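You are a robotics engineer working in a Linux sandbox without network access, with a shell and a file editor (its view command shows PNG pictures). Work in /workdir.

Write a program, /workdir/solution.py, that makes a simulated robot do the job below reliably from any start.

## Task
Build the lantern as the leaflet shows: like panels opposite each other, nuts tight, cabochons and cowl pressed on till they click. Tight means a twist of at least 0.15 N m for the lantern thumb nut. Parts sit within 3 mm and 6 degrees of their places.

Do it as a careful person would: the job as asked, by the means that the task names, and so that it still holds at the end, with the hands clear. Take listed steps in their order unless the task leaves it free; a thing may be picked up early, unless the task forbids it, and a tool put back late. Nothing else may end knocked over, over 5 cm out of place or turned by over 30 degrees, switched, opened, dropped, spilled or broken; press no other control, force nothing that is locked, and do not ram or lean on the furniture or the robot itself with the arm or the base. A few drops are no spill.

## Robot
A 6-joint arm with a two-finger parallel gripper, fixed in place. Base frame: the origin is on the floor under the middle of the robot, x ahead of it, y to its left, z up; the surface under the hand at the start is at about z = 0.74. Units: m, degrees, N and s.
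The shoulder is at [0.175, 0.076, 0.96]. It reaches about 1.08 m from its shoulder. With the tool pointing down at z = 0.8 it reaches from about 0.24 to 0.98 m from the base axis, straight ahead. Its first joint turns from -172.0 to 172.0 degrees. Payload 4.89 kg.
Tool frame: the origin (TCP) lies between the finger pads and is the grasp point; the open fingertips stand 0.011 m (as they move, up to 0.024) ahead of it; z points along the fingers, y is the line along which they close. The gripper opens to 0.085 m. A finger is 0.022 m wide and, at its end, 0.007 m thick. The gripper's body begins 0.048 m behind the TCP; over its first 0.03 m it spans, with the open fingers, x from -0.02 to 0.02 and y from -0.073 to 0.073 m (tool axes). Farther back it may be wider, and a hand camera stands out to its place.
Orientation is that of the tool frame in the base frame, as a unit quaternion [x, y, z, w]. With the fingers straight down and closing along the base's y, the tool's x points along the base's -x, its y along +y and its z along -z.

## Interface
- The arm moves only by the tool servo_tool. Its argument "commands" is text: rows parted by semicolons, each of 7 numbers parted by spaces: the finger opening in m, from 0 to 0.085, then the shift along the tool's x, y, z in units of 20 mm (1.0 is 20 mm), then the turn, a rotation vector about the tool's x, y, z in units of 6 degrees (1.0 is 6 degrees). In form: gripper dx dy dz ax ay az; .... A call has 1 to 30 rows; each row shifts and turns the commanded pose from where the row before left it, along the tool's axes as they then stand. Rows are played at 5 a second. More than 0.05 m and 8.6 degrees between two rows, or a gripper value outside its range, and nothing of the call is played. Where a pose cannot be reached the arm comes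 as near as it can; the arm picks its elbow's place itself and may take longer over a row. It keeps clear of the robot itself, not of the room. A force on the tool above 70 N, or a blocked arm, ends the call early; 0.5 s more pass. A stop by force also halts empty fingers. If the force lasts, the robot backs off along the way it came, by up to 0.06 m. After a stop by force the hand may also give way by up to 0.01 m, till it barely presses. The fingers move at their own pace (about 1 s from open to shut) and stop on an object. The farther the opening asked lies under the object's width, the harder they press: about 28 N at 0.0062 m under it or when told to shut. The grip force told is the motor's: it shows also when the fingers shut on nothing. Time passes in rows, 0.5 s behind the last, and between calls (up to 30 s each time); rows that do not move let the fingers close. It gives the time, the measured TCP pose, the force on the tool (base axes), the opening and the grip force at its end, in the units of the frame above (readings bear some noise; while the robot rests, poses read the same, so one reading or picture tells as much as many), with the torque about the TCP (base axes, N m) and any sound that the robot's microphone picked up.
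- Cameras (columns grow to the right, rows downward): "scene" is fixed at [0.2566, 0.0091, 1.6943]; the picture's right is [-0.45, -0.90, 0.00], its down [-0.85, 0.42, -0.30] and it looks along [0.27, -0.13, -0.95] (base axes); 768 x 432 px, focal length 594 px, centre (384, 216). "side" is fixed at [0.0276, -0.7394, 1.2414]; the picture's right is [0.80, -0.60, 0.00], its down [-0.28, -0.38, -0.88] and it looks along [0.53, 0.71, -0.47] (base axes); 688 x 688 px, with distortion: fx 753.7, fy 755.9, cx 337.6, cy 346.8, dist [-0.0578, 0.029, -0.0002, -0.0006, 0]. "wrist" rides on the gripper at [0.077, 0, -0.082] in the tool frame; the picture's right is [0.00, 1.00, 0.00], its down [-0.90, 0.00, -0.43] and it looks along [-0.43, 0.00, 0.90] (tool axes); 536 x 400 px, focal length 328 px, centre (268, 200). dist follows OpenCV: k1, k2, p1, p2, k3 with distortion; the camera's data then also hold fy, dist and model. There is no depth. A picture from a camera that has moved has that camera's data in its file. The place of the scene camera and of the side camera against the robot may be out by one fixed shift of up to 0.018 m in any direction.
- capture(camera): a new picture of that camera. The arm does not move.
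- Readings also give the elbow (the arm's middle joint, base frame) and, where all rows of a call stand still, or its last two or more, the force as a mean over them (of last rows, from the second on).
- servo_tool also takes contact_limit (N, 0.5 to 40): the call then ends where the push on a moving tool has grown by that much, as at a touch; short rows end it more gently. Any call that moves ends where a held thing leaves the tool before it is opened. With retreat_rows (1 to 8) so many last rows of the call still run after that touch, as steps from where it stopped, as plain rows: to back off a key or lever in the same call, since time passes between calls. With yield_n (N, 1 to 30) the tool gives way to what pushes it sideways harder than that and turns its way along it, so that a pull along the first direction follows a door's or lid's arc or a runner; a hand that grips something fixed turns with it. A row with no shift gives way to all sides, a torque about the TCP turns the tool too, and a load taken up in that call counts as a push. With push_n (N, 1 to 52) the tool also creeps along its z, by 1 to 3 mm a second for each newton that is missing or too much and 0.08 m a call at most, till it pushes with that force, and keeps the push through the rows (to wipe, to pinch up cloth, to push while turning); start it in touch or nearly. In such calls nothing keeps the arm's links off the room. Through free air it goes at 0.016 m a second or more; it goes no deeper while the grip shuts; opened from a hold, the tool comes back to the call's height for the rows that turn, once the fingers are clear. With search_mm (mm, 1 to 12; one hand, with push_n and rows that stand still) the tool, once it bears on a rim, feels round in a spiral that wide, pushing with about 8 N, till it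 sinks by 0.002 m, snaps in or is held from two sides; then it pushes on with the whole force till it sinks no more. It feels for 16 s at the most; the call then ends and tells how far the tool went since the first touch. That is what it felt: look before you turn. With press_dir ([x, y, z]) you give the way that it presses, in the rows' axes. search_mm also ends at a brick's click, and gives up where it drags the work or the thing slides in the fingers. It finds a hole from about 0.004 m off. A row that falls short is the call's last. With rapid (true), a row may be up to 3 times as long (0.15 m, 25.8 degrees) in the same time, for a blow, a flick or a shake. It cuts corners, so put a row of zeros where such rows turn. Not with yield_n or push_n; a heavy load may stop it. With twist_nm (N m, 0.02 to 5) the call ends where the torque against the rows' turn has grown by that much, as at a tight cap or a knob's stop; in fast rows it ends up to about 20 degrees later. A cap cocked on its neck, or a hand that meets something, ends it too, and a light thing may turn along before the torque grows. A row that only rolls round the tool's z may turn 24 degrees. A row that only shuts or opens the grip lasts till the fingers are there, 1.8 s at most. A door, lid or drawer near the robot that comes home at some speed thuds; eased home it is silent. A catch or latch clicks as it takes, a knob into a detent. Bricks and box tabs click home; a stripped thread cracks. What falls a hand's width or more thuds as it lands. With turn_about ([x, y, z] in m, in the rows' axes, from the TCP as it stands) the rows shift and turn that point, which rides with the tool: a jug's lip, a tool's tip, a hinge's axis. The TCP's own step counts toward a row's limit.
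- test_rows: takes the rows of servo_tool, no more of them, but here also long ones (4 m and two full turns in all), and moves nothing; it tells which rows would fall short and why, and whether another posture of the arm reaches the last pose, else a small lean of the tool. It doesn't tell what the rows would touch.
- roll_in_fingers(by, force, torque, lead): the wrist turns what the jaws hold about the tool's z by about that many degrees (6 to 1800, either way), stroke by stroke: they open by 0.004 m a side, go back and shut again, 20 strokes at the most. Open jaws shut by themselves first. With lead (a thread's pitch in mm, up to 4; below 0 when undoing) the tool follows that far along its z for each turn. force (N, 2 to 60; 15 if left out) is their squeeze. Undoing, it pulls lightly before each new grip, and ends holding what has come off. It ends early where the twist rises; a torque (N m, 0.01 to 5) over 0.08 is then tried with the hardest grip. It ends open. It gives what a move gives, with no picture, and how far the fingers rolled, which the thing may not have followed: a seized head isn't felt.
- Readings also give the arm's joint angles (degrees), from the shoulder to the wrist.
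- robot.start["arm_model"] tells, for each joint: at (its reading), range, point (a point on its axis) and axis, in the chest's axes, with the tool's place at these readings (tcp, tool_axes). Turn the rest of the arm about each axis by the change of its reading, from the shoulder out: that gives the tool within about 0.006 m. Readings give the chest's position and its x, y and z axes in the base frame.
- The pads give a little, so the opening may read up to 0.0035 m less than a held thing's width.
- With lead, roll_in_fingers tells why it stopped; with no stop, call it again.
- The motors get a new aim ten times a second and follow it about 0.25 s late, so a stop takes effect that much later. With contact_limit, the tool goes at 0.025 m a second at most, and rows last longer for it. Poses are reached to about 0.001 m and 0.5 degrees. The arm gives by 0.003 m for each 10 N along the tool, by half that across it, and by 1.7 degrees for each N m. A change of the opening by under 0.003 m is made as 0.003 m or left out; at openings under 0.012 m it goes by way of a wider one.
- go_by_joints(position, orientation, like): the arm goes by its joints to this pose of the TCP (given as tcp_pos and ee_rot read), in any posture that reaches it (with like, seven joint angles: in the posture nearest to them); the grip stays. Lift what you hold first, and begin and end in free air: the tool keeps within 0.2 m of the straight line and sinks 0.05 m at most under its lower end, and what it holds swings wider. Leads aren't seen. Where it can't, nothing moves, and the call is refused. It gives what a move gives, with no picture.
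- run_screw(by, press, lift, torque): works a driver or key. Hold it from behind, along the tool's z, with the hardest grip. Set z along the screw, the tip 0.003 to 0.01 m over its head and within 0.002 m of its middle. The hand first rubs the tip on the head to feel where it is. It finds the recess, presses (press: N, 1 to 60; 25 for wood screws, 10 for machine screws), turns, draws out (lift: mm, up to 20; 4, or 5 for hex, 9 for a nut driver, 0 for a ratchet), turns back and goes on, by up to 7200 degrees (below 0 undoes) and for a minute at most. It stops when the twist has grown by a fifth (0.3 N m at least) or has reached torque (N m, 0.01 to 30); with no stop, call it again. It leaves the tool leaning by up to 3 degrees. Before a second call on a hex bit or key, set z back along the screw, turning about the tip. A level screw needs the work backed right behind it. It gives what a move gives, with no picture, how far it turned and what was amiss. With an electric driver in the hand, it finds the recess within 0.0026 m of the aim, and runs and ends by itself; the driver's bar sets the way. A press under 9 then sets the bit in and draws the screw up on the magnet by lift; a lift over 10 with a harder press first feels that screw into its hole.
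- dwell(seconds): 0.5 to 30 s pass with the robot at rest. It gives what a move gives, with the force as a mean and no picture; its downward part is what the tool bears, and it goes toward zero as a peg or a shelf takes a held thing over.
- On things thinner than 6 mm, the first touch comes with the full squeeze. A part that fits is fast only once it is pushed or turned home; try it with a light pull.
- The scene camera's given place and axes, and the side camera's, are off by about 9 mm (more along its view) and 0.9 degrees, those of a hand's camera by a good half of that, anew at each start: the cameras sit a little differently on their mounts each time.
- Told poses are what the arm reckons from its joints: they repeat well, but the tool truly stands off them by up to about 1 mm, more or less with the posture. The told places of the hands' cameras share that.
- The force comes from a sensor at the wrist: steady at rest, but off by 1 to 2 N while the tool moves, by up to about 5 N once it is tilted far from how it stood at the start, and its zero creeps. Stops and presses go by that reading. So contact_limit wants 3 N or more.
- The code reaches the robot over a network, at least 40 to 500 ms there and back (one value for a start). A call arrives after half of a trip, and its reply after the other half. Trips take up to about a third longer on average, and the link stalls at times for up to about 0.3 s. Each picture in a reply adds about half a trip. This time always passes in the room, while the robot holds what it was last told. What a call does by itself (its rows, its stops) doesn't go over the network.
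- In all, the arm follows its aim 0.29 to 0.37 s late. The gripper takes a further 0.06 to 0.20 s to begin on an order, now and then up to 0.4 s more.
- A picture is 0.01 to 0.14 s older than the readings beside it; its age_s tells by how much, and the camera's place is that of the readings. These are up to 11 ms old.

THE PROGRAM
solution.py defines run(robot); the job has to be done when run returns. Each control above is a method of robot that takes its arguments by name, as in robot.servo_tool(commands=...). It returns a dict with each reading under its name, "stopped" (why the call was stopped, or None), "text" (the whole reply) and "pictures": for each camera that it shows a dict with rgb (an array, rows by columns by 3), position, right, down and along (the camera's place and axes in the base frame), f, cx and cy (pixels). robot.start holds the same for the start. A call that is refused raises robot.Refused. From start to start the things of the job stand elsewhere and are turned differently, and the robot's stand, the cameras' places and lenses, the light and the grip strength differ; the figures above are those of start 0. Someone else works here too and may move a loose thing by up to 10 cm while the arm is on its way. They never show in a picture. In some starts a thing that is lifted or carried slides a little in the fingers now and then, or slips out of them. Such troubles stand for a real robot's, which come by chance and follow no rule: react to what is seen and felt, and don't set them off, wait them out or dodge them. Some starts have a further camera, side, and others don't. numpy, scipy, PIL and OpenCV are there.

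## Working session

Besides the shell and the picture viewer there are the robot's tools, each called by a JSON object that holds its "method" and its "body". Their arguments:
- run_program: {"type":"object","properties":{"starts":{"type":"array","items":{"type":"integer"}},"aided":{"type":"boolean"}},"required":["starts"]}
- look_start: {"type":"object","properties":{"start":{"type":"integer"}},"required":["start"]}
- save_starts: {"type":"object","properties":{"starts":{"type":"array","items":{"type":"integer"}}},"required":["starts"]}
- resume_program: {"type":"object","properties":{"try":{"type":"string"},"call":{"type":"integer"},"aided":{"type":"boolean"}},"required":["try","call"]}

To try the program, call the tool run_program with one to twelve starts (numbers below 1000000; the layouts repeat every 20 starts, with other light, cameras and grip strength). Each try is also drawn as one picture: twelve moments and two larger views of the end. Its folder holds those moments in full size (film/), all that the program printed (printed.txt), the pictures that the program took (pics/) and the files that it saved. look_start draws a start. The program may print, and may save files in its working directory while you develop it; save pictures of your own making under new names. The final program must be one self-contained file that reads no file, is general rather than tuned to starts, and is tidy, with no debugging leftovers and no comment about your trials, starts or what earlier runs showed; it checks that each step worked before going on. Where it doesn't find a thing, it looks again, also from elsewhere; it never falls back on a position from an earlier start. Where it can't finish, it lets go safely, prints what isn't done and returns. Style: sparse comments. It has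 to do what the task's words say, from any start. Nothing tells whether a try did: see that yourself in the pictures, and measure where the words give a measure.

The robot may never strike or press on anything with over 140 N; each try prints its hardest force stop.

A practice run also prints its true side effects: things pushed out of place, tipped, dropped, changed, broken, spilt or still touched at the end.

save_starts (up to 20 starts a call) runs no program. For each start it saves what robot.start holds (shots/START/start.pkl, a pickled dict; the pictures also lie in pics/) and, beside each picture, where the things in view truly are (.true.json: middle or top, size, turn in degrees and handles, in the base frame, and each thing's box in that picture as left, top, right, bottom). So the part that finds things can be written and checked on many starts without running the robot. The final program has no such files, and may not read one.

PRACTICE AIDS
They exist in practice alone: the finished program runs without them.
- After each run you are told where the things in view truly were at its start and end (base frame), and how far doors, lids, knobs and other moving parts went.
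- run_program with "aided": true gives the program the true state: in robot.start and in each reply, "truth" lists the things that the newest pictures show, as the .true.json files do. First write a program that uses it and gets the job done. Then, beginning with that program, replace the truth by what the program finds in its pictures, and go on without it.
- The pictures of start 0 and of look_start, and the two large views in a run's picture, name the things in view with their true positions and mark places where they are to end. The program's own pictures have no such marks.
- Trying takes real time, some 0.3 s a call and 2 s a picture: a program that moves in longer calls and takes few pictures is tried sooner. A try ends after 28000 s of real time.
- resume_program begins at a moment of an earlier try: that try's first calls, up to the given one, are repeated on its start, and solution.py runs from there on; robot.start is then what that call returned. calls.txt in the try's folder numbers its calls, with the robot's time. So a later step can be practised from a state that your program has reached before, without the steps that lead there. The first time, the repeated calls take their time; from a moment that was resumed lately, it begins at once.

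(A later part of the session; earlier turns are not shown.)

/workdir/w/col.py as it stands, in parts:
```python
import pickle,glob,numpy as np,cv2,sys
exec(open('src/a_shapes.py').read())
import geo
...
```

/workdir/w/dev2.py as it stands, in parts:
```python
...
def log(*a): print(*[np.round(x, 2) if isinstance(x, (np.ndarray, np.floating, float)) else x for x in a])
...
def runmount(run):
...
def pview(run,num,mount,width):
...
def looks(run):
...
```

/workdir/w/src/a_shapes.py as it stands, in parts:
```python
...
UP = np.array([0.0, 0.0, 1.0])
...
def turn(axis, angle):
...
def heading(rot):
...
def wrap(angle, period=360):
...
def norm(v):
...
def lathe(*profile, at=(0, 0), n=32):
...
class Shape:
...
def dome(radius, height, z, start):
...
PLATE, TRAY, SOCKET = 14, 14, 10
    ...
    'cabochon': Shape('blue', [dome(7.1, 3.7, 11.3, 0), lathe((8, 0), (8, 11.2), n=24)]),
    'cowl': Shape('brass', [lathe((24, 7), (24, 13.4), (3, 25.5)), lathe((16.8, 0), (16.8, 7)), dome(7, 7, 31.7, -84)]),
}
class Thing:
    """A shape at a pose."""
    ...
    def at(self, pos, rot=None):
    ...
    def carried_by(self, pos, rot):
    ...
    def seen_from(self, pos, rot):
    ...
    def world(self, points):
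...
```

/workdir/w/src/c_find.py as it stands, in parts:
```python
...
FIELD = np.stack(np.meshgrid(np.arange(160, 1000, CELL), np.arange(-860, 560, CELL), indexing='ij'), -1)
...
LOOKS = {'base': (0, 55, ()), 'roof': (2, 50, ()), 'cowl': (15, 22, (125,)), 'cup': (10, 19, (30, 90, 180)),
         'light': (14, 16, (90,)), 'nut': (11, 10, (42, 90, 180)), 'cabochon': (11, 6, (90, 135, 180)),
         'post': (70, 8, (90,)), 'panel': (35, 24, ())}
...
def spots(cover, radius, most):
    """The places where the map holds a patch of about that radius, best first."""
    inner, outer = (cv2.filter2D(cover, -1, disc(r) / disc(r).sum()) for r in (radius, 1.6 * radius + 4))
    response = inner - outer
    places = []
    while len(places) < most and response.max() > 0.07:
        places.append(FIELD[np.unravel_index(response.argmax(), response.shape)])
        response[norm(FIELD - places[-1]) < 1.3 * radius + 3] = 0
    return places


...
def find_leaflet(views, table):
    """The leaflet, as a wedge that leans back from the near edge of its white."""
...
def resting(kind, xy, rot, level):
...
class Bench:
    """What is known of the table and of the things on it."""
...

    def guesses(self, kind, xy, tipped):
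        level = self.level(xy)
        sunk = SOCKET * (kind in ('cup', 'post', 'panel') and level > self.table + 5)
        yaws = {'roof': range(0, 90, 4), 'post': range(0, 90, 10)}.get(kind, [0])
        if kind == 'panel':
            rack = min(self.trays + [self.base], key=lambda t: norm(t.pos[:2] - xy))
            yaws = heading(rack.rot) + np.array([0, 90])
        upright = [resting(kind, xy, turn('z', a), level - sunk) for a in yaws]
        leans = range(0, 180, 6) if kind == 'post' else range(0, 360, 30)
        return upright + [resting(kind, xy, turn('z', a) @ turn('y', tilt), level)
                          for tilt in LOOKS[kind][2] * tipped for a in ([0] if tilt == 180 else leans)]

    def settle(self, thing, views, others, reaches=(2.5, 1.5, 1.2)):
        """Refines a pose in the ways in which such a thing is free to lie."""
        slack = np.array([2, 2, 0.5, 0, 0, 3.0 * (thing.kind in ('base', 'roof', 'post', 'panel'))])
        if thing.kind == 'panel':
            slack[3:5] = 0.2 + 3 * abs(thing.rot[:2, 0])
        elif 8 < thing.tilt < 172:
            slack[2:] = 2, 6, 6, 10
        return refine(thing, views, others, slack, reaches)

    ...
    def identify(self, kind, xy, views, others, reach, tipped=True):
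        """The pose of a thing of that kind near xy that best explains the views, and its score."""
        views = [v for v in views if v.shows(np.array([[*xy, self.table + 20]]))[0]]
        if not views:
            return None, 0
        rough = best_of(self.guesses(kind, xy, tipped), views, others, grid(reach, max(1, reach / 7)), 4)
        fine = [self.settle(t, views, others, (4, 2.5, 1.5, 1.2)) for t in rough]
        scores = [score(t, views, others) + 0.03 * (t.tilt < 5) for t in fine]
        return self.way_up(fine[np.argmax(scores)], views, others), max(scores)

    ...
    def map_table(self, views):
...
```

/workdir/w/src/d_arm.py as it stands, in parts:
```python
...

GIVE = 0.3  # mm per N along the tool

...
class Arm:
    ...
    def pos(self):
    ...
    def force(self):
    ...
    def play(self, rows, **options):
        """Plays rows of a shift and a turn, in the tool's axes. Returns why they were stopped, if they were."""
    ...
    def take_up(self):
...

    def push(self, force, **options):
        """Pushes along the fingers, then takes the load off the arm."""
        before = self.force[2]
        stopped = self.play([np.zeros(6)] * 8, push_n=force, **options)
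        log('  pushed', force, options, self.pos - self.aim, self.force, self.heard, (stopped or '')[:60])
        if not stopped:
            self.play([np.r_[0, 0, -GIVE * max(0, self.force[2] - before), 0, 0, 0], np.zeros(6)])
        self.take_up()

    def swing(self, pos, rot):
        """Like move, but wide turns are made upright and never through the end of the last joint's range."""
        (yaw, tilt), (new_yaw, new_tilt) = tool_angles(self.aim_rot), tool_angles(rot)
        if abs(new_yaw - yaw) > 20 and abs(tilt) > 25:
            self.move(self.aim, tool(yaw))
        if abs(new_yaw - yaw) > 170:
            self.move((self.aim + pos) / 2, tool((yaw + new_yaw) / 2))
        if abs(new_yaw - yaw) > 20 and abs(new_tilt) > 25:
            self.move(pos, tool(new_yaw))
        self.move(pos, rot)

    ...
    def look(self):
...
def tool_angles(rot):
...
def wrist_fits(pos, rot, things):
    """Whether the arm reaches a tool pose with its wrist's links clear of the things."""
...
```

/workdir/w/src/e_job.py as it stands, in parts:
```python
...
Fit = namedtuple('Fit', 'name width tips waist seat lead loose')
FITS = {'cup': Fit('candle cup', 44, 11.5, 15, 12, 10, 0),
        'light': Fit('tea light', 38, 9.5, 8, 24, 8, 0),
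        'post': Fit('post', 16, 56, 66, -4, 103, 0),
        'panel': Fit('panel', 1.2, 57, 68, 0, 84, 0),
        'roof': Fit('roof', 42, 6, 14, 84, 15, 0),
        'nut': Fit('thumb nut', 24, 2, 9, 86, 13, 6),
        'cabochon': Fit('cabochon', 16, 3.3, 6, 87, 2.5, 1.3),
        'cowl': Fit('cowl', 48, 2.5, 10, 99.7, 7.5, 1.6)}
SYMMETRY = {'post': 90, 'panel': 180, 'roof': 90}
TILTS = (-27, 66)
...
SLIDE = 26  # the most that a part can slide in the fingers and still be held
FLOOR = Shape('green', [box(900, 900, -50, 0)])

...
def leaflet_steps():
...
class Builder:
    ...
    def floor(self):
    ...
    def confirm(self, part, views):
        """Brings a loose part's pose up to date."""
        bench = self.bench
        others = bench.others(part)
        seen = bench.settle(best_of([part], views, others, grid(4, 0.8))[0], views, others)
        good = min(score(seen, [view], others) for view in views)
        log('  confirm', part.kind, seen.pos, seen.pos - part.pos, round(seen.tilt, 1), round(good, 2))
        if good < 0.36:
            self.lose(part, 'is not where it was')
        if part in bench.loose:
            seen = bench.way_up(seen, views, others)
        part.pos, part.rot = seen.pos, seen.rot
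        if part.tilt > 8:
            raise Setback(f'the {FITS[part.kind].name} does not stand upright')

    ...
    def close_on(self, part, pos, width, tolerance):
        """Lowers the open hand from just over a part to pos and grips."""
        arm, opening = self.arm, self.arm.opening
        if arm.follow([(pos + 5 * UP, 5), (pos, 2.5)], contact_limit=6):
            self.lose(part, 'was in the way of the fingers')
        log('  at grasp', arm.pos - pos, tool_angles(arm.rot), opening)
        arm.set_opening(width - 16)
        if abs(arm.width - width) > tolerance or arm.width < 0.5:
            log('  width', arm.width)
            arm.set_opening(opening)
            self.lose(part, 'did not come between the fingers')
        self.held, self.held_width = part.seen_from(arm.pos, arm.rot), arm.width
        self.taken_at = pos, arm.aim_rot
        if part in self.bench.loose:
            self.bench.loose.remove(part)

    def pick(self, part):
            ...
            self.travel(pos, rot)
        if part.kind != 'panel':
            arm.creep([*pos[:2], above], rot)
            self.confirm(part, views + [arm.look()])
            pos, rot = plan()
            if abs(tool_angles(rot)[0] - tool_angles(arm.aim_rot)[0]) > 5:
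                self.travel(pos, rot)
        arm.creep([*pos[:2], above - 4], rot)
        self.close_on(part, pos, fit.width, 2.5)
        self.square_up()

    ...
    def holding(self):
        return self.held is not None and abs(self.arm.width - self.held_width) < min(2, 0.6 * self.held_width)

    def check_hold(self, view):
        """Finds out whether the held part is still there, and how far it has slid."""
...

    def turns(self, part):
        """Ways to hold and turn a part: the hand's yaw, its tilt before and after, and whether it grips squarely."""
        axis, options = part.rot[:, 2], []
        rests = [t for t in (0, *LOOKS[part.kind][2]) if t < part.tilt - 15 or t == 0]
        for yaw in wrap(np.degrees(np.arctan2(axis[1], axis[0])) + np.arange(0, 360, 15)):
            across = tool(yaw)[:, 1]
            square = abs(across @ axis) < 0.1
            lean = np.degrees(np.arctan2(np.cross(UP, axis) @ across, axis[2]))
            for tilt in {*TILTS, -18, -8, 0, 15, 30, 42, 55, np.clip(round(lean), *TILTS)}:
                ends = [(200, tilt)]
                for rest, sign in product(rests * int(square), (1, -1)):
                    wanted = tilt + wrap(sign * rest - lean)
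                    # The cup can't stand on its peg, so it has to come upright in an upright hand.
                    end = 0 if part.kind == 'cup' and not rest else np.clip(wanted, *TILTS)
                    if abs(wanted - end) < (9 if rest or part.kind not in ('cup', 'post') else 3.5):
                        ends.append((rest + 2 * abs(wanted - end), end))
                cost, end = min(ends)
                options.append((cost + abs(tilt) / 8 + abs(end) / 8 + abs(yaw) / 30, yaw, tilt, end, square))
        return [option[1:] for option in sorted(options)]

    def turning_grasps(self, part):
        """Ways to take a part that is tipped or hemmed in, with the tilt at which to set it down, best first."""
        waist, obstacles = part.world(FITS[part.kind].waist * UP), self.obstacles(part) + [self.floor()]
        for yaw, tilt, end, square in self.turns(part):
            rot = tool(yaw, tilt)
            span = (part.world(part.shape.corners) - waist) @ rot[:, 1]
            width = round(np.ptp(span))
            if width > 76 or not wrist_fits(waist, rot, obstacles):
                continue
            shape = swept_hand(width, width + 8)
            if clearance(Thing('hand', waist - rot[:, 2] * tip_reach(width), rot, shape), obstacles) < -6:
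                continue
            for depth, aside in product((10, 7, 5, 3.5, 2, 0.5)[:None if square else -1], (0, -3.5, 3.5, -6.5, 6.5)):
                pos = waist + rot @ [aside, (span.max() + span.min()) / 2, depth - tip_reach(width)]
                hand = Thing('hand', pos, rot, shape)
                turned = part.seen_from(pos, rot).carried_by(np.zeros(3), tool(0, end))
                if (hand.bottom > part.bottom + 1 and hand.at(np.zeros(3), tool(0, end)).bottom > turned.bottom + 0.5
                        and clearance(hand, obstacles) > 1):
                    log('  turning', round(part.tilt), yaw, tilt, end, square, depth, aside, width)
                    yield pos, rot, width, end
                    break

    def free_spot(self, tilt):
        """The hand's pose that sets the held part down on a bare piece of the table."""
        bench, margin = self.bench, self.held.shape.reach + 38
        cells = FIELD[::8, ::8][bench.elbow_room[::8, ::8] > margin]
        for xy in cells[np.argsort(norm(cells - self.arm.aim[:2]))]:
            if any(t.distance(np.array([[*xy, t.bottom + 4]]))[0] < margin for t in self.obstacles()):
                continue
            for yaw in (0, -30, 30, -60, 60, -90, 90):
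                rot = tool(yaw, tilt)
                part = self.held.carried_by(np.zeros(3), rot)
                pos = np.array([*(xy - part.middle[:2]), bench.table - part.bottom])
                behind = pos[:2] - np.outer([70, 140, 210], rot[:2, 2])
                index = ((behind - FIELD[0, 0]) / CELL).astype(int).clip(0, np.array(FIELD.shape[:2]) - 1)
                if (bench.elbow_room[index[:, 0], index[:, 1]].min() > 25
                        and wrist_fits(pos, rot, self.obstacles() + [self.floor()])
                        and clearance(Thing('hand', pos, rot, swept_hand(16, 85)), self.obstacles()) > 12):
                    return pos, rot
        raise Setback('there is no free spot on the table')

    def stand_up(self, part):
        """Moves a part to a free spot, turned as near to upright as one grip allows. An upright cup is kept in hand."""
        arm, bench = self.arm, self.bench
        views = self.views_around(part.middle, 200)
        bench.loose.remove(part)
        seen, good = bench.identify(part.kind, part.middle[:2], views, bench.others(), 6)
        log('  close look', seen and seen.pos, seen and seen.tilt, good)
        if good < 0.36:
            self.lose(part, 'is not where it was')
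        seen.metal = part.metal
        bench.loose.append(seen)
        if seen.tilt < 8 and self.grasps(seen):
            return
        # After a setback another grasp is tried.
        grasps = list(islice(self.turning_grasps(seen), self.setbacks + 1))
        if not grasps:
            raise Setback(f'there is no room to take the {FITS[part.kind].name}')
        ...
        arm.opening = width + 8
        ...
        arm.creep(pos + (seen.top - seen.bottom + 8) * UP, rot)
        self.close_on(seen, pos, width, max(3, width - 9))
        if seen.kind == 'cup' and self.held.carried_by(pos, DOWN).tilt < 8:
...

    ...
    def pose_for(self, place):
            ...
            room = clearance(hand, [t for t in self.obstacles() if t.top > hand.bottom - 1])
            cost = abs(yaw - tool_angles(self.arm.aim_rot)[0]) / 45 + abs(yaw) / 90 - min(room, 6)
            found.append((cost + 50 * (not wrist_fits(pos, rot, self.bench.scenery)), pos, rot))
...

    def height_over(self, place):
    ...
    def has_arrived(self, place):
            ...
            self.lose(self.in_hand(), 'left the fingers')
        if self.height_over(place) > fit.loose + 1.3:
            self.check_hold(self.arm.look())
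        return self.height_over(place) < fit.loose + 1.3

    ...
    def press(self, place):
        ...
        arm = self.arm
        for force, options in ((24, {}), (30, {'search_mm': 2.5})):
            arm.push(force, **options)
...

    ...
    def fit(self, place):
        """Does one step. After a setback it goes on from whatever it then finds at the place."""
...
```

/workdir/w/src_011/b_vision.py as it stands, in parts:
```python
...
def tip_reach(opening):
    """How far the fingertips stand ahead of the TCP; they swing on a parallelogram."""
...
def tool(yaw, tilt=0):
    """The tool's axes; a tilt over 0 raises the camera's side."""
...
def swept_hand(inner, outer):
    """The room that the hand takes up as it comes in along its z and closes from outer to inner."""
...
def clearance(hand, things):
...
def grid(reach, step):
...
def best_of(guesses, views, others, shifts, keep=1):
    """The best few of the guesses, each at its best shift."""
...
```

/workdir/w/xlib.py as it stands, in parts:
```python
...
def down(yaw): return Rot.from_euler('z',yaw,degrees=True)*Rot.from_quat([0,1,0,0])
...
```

View /workdir/w/a.png

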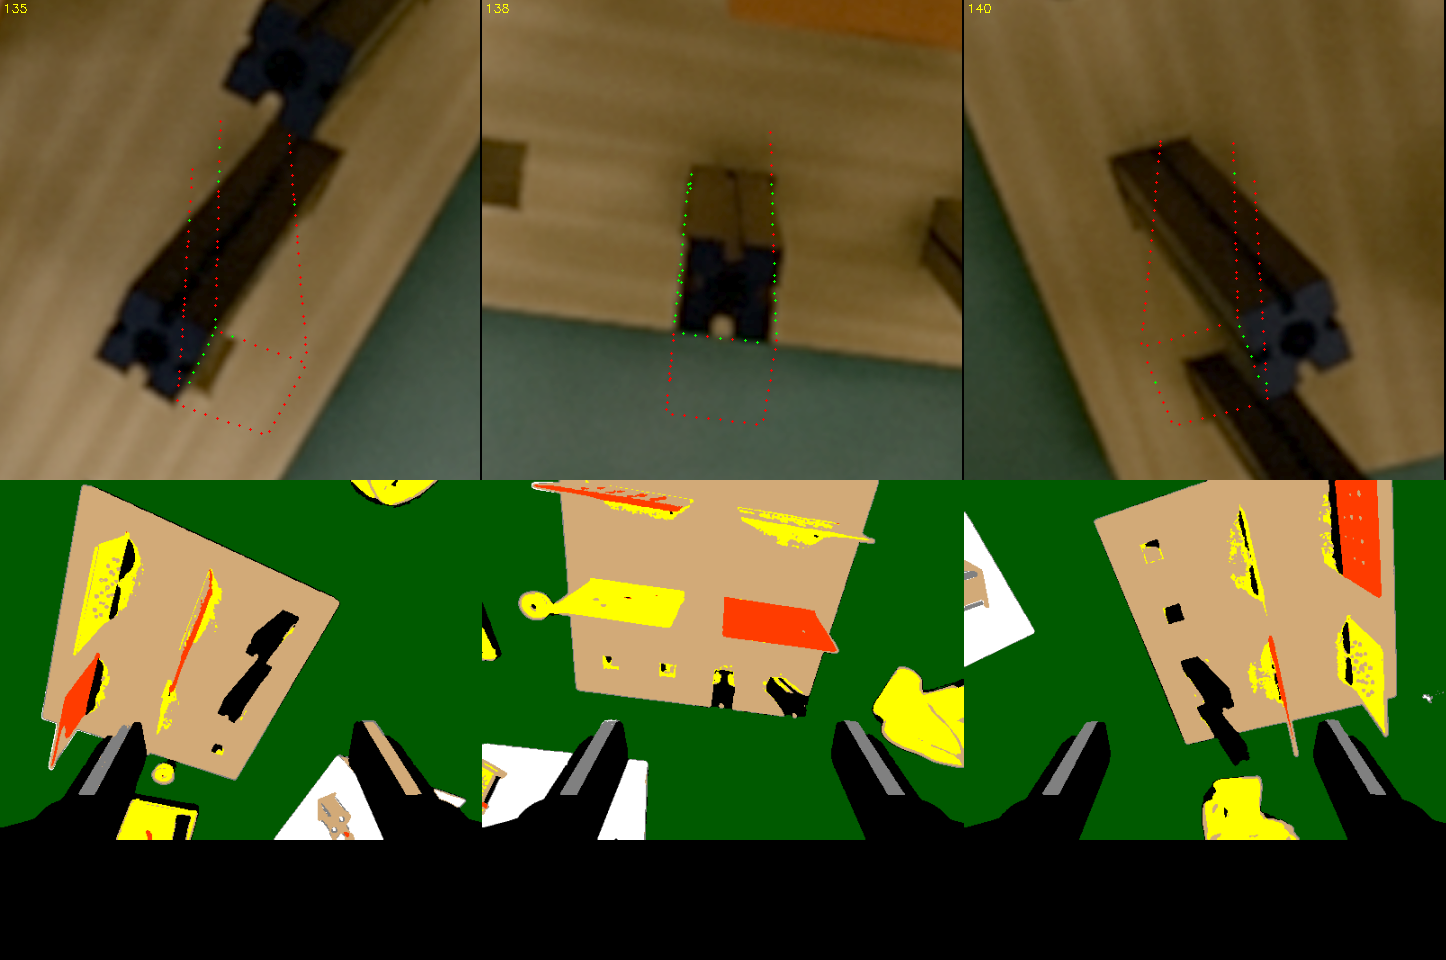

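```bash
cd /workdir/w; python - <<'E'
def sub(f,a,b):
    s=open(f).read(); assert s.count(a)==1,(f,a,s.count(a)); open(f,'w').write(s.replace(a,b))
def between(f,a,b,new):
    s=open(f).read(); i=s.index(a); j=s.index(b,i); open(f,'w').write(s[:i]+new+s[j:])
sub('src/a_shapes.py',"[lathe((24, 7), (24, 13.4), (3, 25.5)), lathe((16.8, 0), (16.8, 7)), dome(7, 7, 31.7, -84)]","[lathe((23.8, 5.8), (23.8, 13.4), (3, 25.5)), lathe((16.8, 0), (16.8, 5.8)),\n                            dome(6.8, 6.8, 31, -84)]")
f='src/c_find.py'
between(f,"    def guesses(","    def settle(",'''    def guesses(self, kind, xy, tipped):
        """The poses in which a thing at xy may be: in its socket on a tray, standing, or tipped over."""
        level, poses = self.level(xy), []
        if kind in ('cup', 'post', 'panel') and self.trays:
            rack = min(self.trays, key=lambda t: norm(t.pos[:2] - xy))
            poses += [resting(kind, xy, turn('z', a) @ rack.rot, rack.pos[2] - SOCKET) for a in (0, 90)]
        if kind not in ('cup', 'panel'):
            yaws = {'roof': range(0, 90, 4), 'post': range(0, 90, 10)}.get(kind, [0])
            poses += [resting(kind, xy, turn('z', a), level) for a in yaws]
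        leans = range(0, 180, 6) if kind == 'post' else range(0, 360, 30)
        return poses + [resting(kind, xy, turn('z', a) @ turn('y', tilt), level)
                        for tilt in LOOKS[kind][2] * tipped for a in ([0] if tilt == 180 else leans)]

''')
sub(f,"        if not views:\n            return None, 0\n        rough = best_of(self.guesses(kind, xy, tipped), views,","        guesses = self.guesses(kind, xy, tipped)\n        if not views or not guesses:\n            return None, 0\n        rough = best_of(guesses, views,")
sub(f,"    response = inner - outer\n","    response = (inner - outer) * (norm(FIELD) < 900)\n")
f='src/d_arm.py'
between(f,"    def push(","    def swing(",'''    def push(self, force, **options):
        """Pushes along the fingers, then takes the load off the arm."""
        stopped = self.play([np.zeros(6)] * 8, push_n=force, **options)
        log('  pushed', force, options, self.pos - self.aim, self.force, self.heard, (stopped or '')[:60])
        for _ in range(3):
            if self.force[2] > 4:
                self.play([np.r_[0, 0, -GIVE * (self.force[2] - 2), 0, 0, 0], np.zeros(6), np.zeros(6)])
        self.take_up()

''')
sub(f,"GIVE = 0.3 ","GIVE = 0.4 ")
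f='src/e_job.py'
sub(f,"Fit('cowl', 48, 2.5, 10, 99.7, 7.5, 1.6)","Fit('cowl', 48, 3, 9.5, 101.2, 6.5, 1.4)")
sub(f,"Fit('cabochon', 16, 3.3, 6, 87, 2.5, 1.3)","Fit('cabochon', 16, 4, 6, 86.5, 4, 1.2)")
sub(f,"FLOOR = Shape(","GRIPS = np.array([(aside, 0, depth) for depth in (10, 7, 5, 3.5, 2, 0.5) for aside in (0, -3.5, 3.5, -6.5, 6.5)])\nFLOOR = Shape(")
sub(f,"""        seen = bench.settle(best_of([part], views, others, grid(4, 0.8))[0], views, others)
""","""        guesses = [part.at(part.pos, turn('z', a) @ part.rot) for a in (range(-24, 25, 6) if part.kind == 'post' else [0])]
        seen = bench.settle(best_of(guesses, views, others, grid(4, 0.8))[0], views, others)
""")
sub(f,"round(seen.tilt, 1), round(good, 2))","round(seen.tilt, 1), round(wrap(heading(seen.rot), 90), 1), round(good, 2))")
sub(f,"        if abs(arm.width - width) > tolerance or arm.width < 0.5:","        if not max(0.5, width - 3 * tolerance) < arm.width < width + tolerance:")
sub(f,"self.close_on(part, pos, fit.width, 2.5)","self.close_on(part, pos, fit.width, 1.3)")
sub(f,"self.close_on(seen, pos, width, max(3, width - 9))","self.close_on(seen, pos, width, 4)")
sub(f,"        return self.held is not None and abs(self.arm.width - self.held_width) < min(2, 0.6 * self.held_width)","        return self.held is not None and max(0.5, self.held_width - 6, self.arm.opening) < self.arm.width < self.held_width + 4")
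between(f,"    def turns(","    def free_spot(",'''    def turns(self, part):
        """Ways to hold and turn a part, as the hand's yaw and its tilt before and after, best first."""
        axis, options = part.rot[:, 2], []
        rests = [t for t in (0, *LOOKS[part.kind][2]) if t < part.tilt - 15]
        for yaw in wrap(np.degrees(np.arctan2(axis[1], axis[0])) + np.arange(0, 360, 15)):
            across = tool(yaw)[:, 1]
            askew = np.degrees(np.arcsin(min(1, abs(across @ axis))))
            lean = np.degrees(np.arctan2(np.cross(UP, axis) @ across, axis[2]))
            tilts = {*TILTS, -18, -8, 0, 10, 20, 30, 40, 50, 58, np.clip(round(lean), *TILTS)}
            for tilt, end in product(tilts, tilts):
                costs = [200 + min(askew, 90 - askew) / 3] * (end == tilt)
                for rest in rests if askew < 6 else []:
                    short = abs(abs(wrap(lean + end - tilt)) - rest)
                    # The cup can't stand on its peg, so it has to come upright in an upright hand.
                    if part.kind == 'cup' and rest == 0:
                        costs += [short] * (end == 0 and short < 4)
                    elif short < (4 if part.kind == 'post' else 18):
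                        costs.append(rest + short)
                if costs:
                    options.append((min(costs) + abs(tilt) / 8 + abs(end) / 8 + abs(yaw) / 30, yaw, tilt, end))
        return [option[1:] for option in sorted(options)]

    def turning_grasps(self, part):
        """Ways to take a part that is tipped or hemmed in, with the tilt at which to set it down, best first."""
        waist, obstacles = part.world(FITS[part.kind].waist * UP), self.obstacles(part) + [self.floor()]
        for yaw, tilt, end in self.turns(part):
            rot, after = tool(yaw, tilt), tool(0, end)
            span = (part.world(part.shape.corners) - waist) @ rot[:, 1]
            width = round(np.ptp(span))
            if width > 76 or not wrist_fits(waist, rot, obstacles):
                continue
            middle = waist + rot @ [0, (span.max() + span.min()) / 2, -tip_reach(width)]
            hand = Thing('hand', middle, rot, swept_hand(width, width + 8))
            turned = part.seen_from(middle, rot).carried_by(middle, after)
            # The fingers have to stay off the table, both in taking the part and in setting it down.
            gaps = np.minimum(hand.bottom - part.bottom + GRIPS @ rot[2],
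                              hand.at(middle, after).bottom - turned.bottom + GRIPS @ after[2])
            for shift in GRIPS[gaps > 1] if (gaps > 1).any() and clearance(hand, obstacles) > -6 else []:
                if clearance(hand.at(middle + rot @ shift), obstacles) > 1:
                    log('  turning', round(part.tilt), yaw, tilt, end, shift, width)
                    yield middle + rot @ shift, rot, width, end
                    break

''')
sub(f,"- min(room, 6)","- min(room, 10)")
sub(f,"""        if self.height_over(place) > fit.loose + 1.3:
            self.check_hold(self.arm.look())
        return self.height_over(place) < fit.loose + 1.3""","""        if self.height_over(place) > fit.loose + 1.8:
            self.check_hold(self.arm.look())
        return self.height_over(place) < fit.loose + 1.8""")
sub(f,"((24, {}), (30, {'search_mm': 2.5}))","((17, {}), (24, {}), (30, {'search_mm': 2.5}))")
E
cat > t15.py <<'E'
exec(open('/workdir/w/dev2.py').read())
run='011_start15'
mount,base=runmount(run)
B=Builder.__new__(Builder); B.bench=b=Bench(); B.steps=leaflet_steps(); B.held=None; B.setbacks=0
vs=[pview(run,n,mount,w) for n,w in looks(run)[:12]]
b.base=base; b.table=base.pos[2]-14; b.scenery=find_leaflet(vs,b.table); b.map_table(vs)
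b.fitted=B.steps[:14]
B.arm=type('A',(),dict(aim=np.array([420,-150,900.])))
for kind in ('nut','cabochon','light','cup','cowl','post'):
  for tilt in LOOKS[kind][2]:
    for a in (0,100,200):
        p=resting(kind,np.array([400,-170.]),turn('z',a)@turn('y',tilt),b.table)
        t=time.time(); print(kind,tilt,a,end=' '); g=next(B.turning_grasps(p),None)
        if g is None: print('NONE'); continue
        B.held=p.seen_from(g[0],g[1])
        try: pos,rot=B.free_spot(g[3]); print('      ->',round(B.held.carried_by(pos,rot).tilt),pos.round(),tool_angles(rot).round(),round(time.time()-t,1))
        except Setback as e: print(e)
E
export OMP_NUM_THREADS=1 OPENBLAS_NUM_THREADS=1; python t15.py | paste - - | cut -c1-170
```

```text
nut 42 0 	Traceback (most recent call last):
  File "/workdir/w/t15.py", line 13, in <module>
    t=time.time(); print(kind,tilt,a,end=' '); g=next(B.turning_grasps(p),None)
                                                 ~~~~^^^^^^^^^^^^^^^^^^^^^^^^^^
  File "/workdir/w/src/e_job.py", line 370, in turning_grasps
    for yaw, tilt, end in self.turns(part):
                          ~~~~~~~~~~^^^^^^
  File "/workdir/w/src/e_job.py", line 355, in turns
    costs = [200 + min(askew, 90 - askew) / 3] * (end == tilt)
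            ~~~~~~~~~~~~~~~~~~~~~~~~~~~~~~~~~~~^~~~~~~~~~~~~~~
TypeError: can't multiply sequence by non-int of type 'numpy.bool'
```

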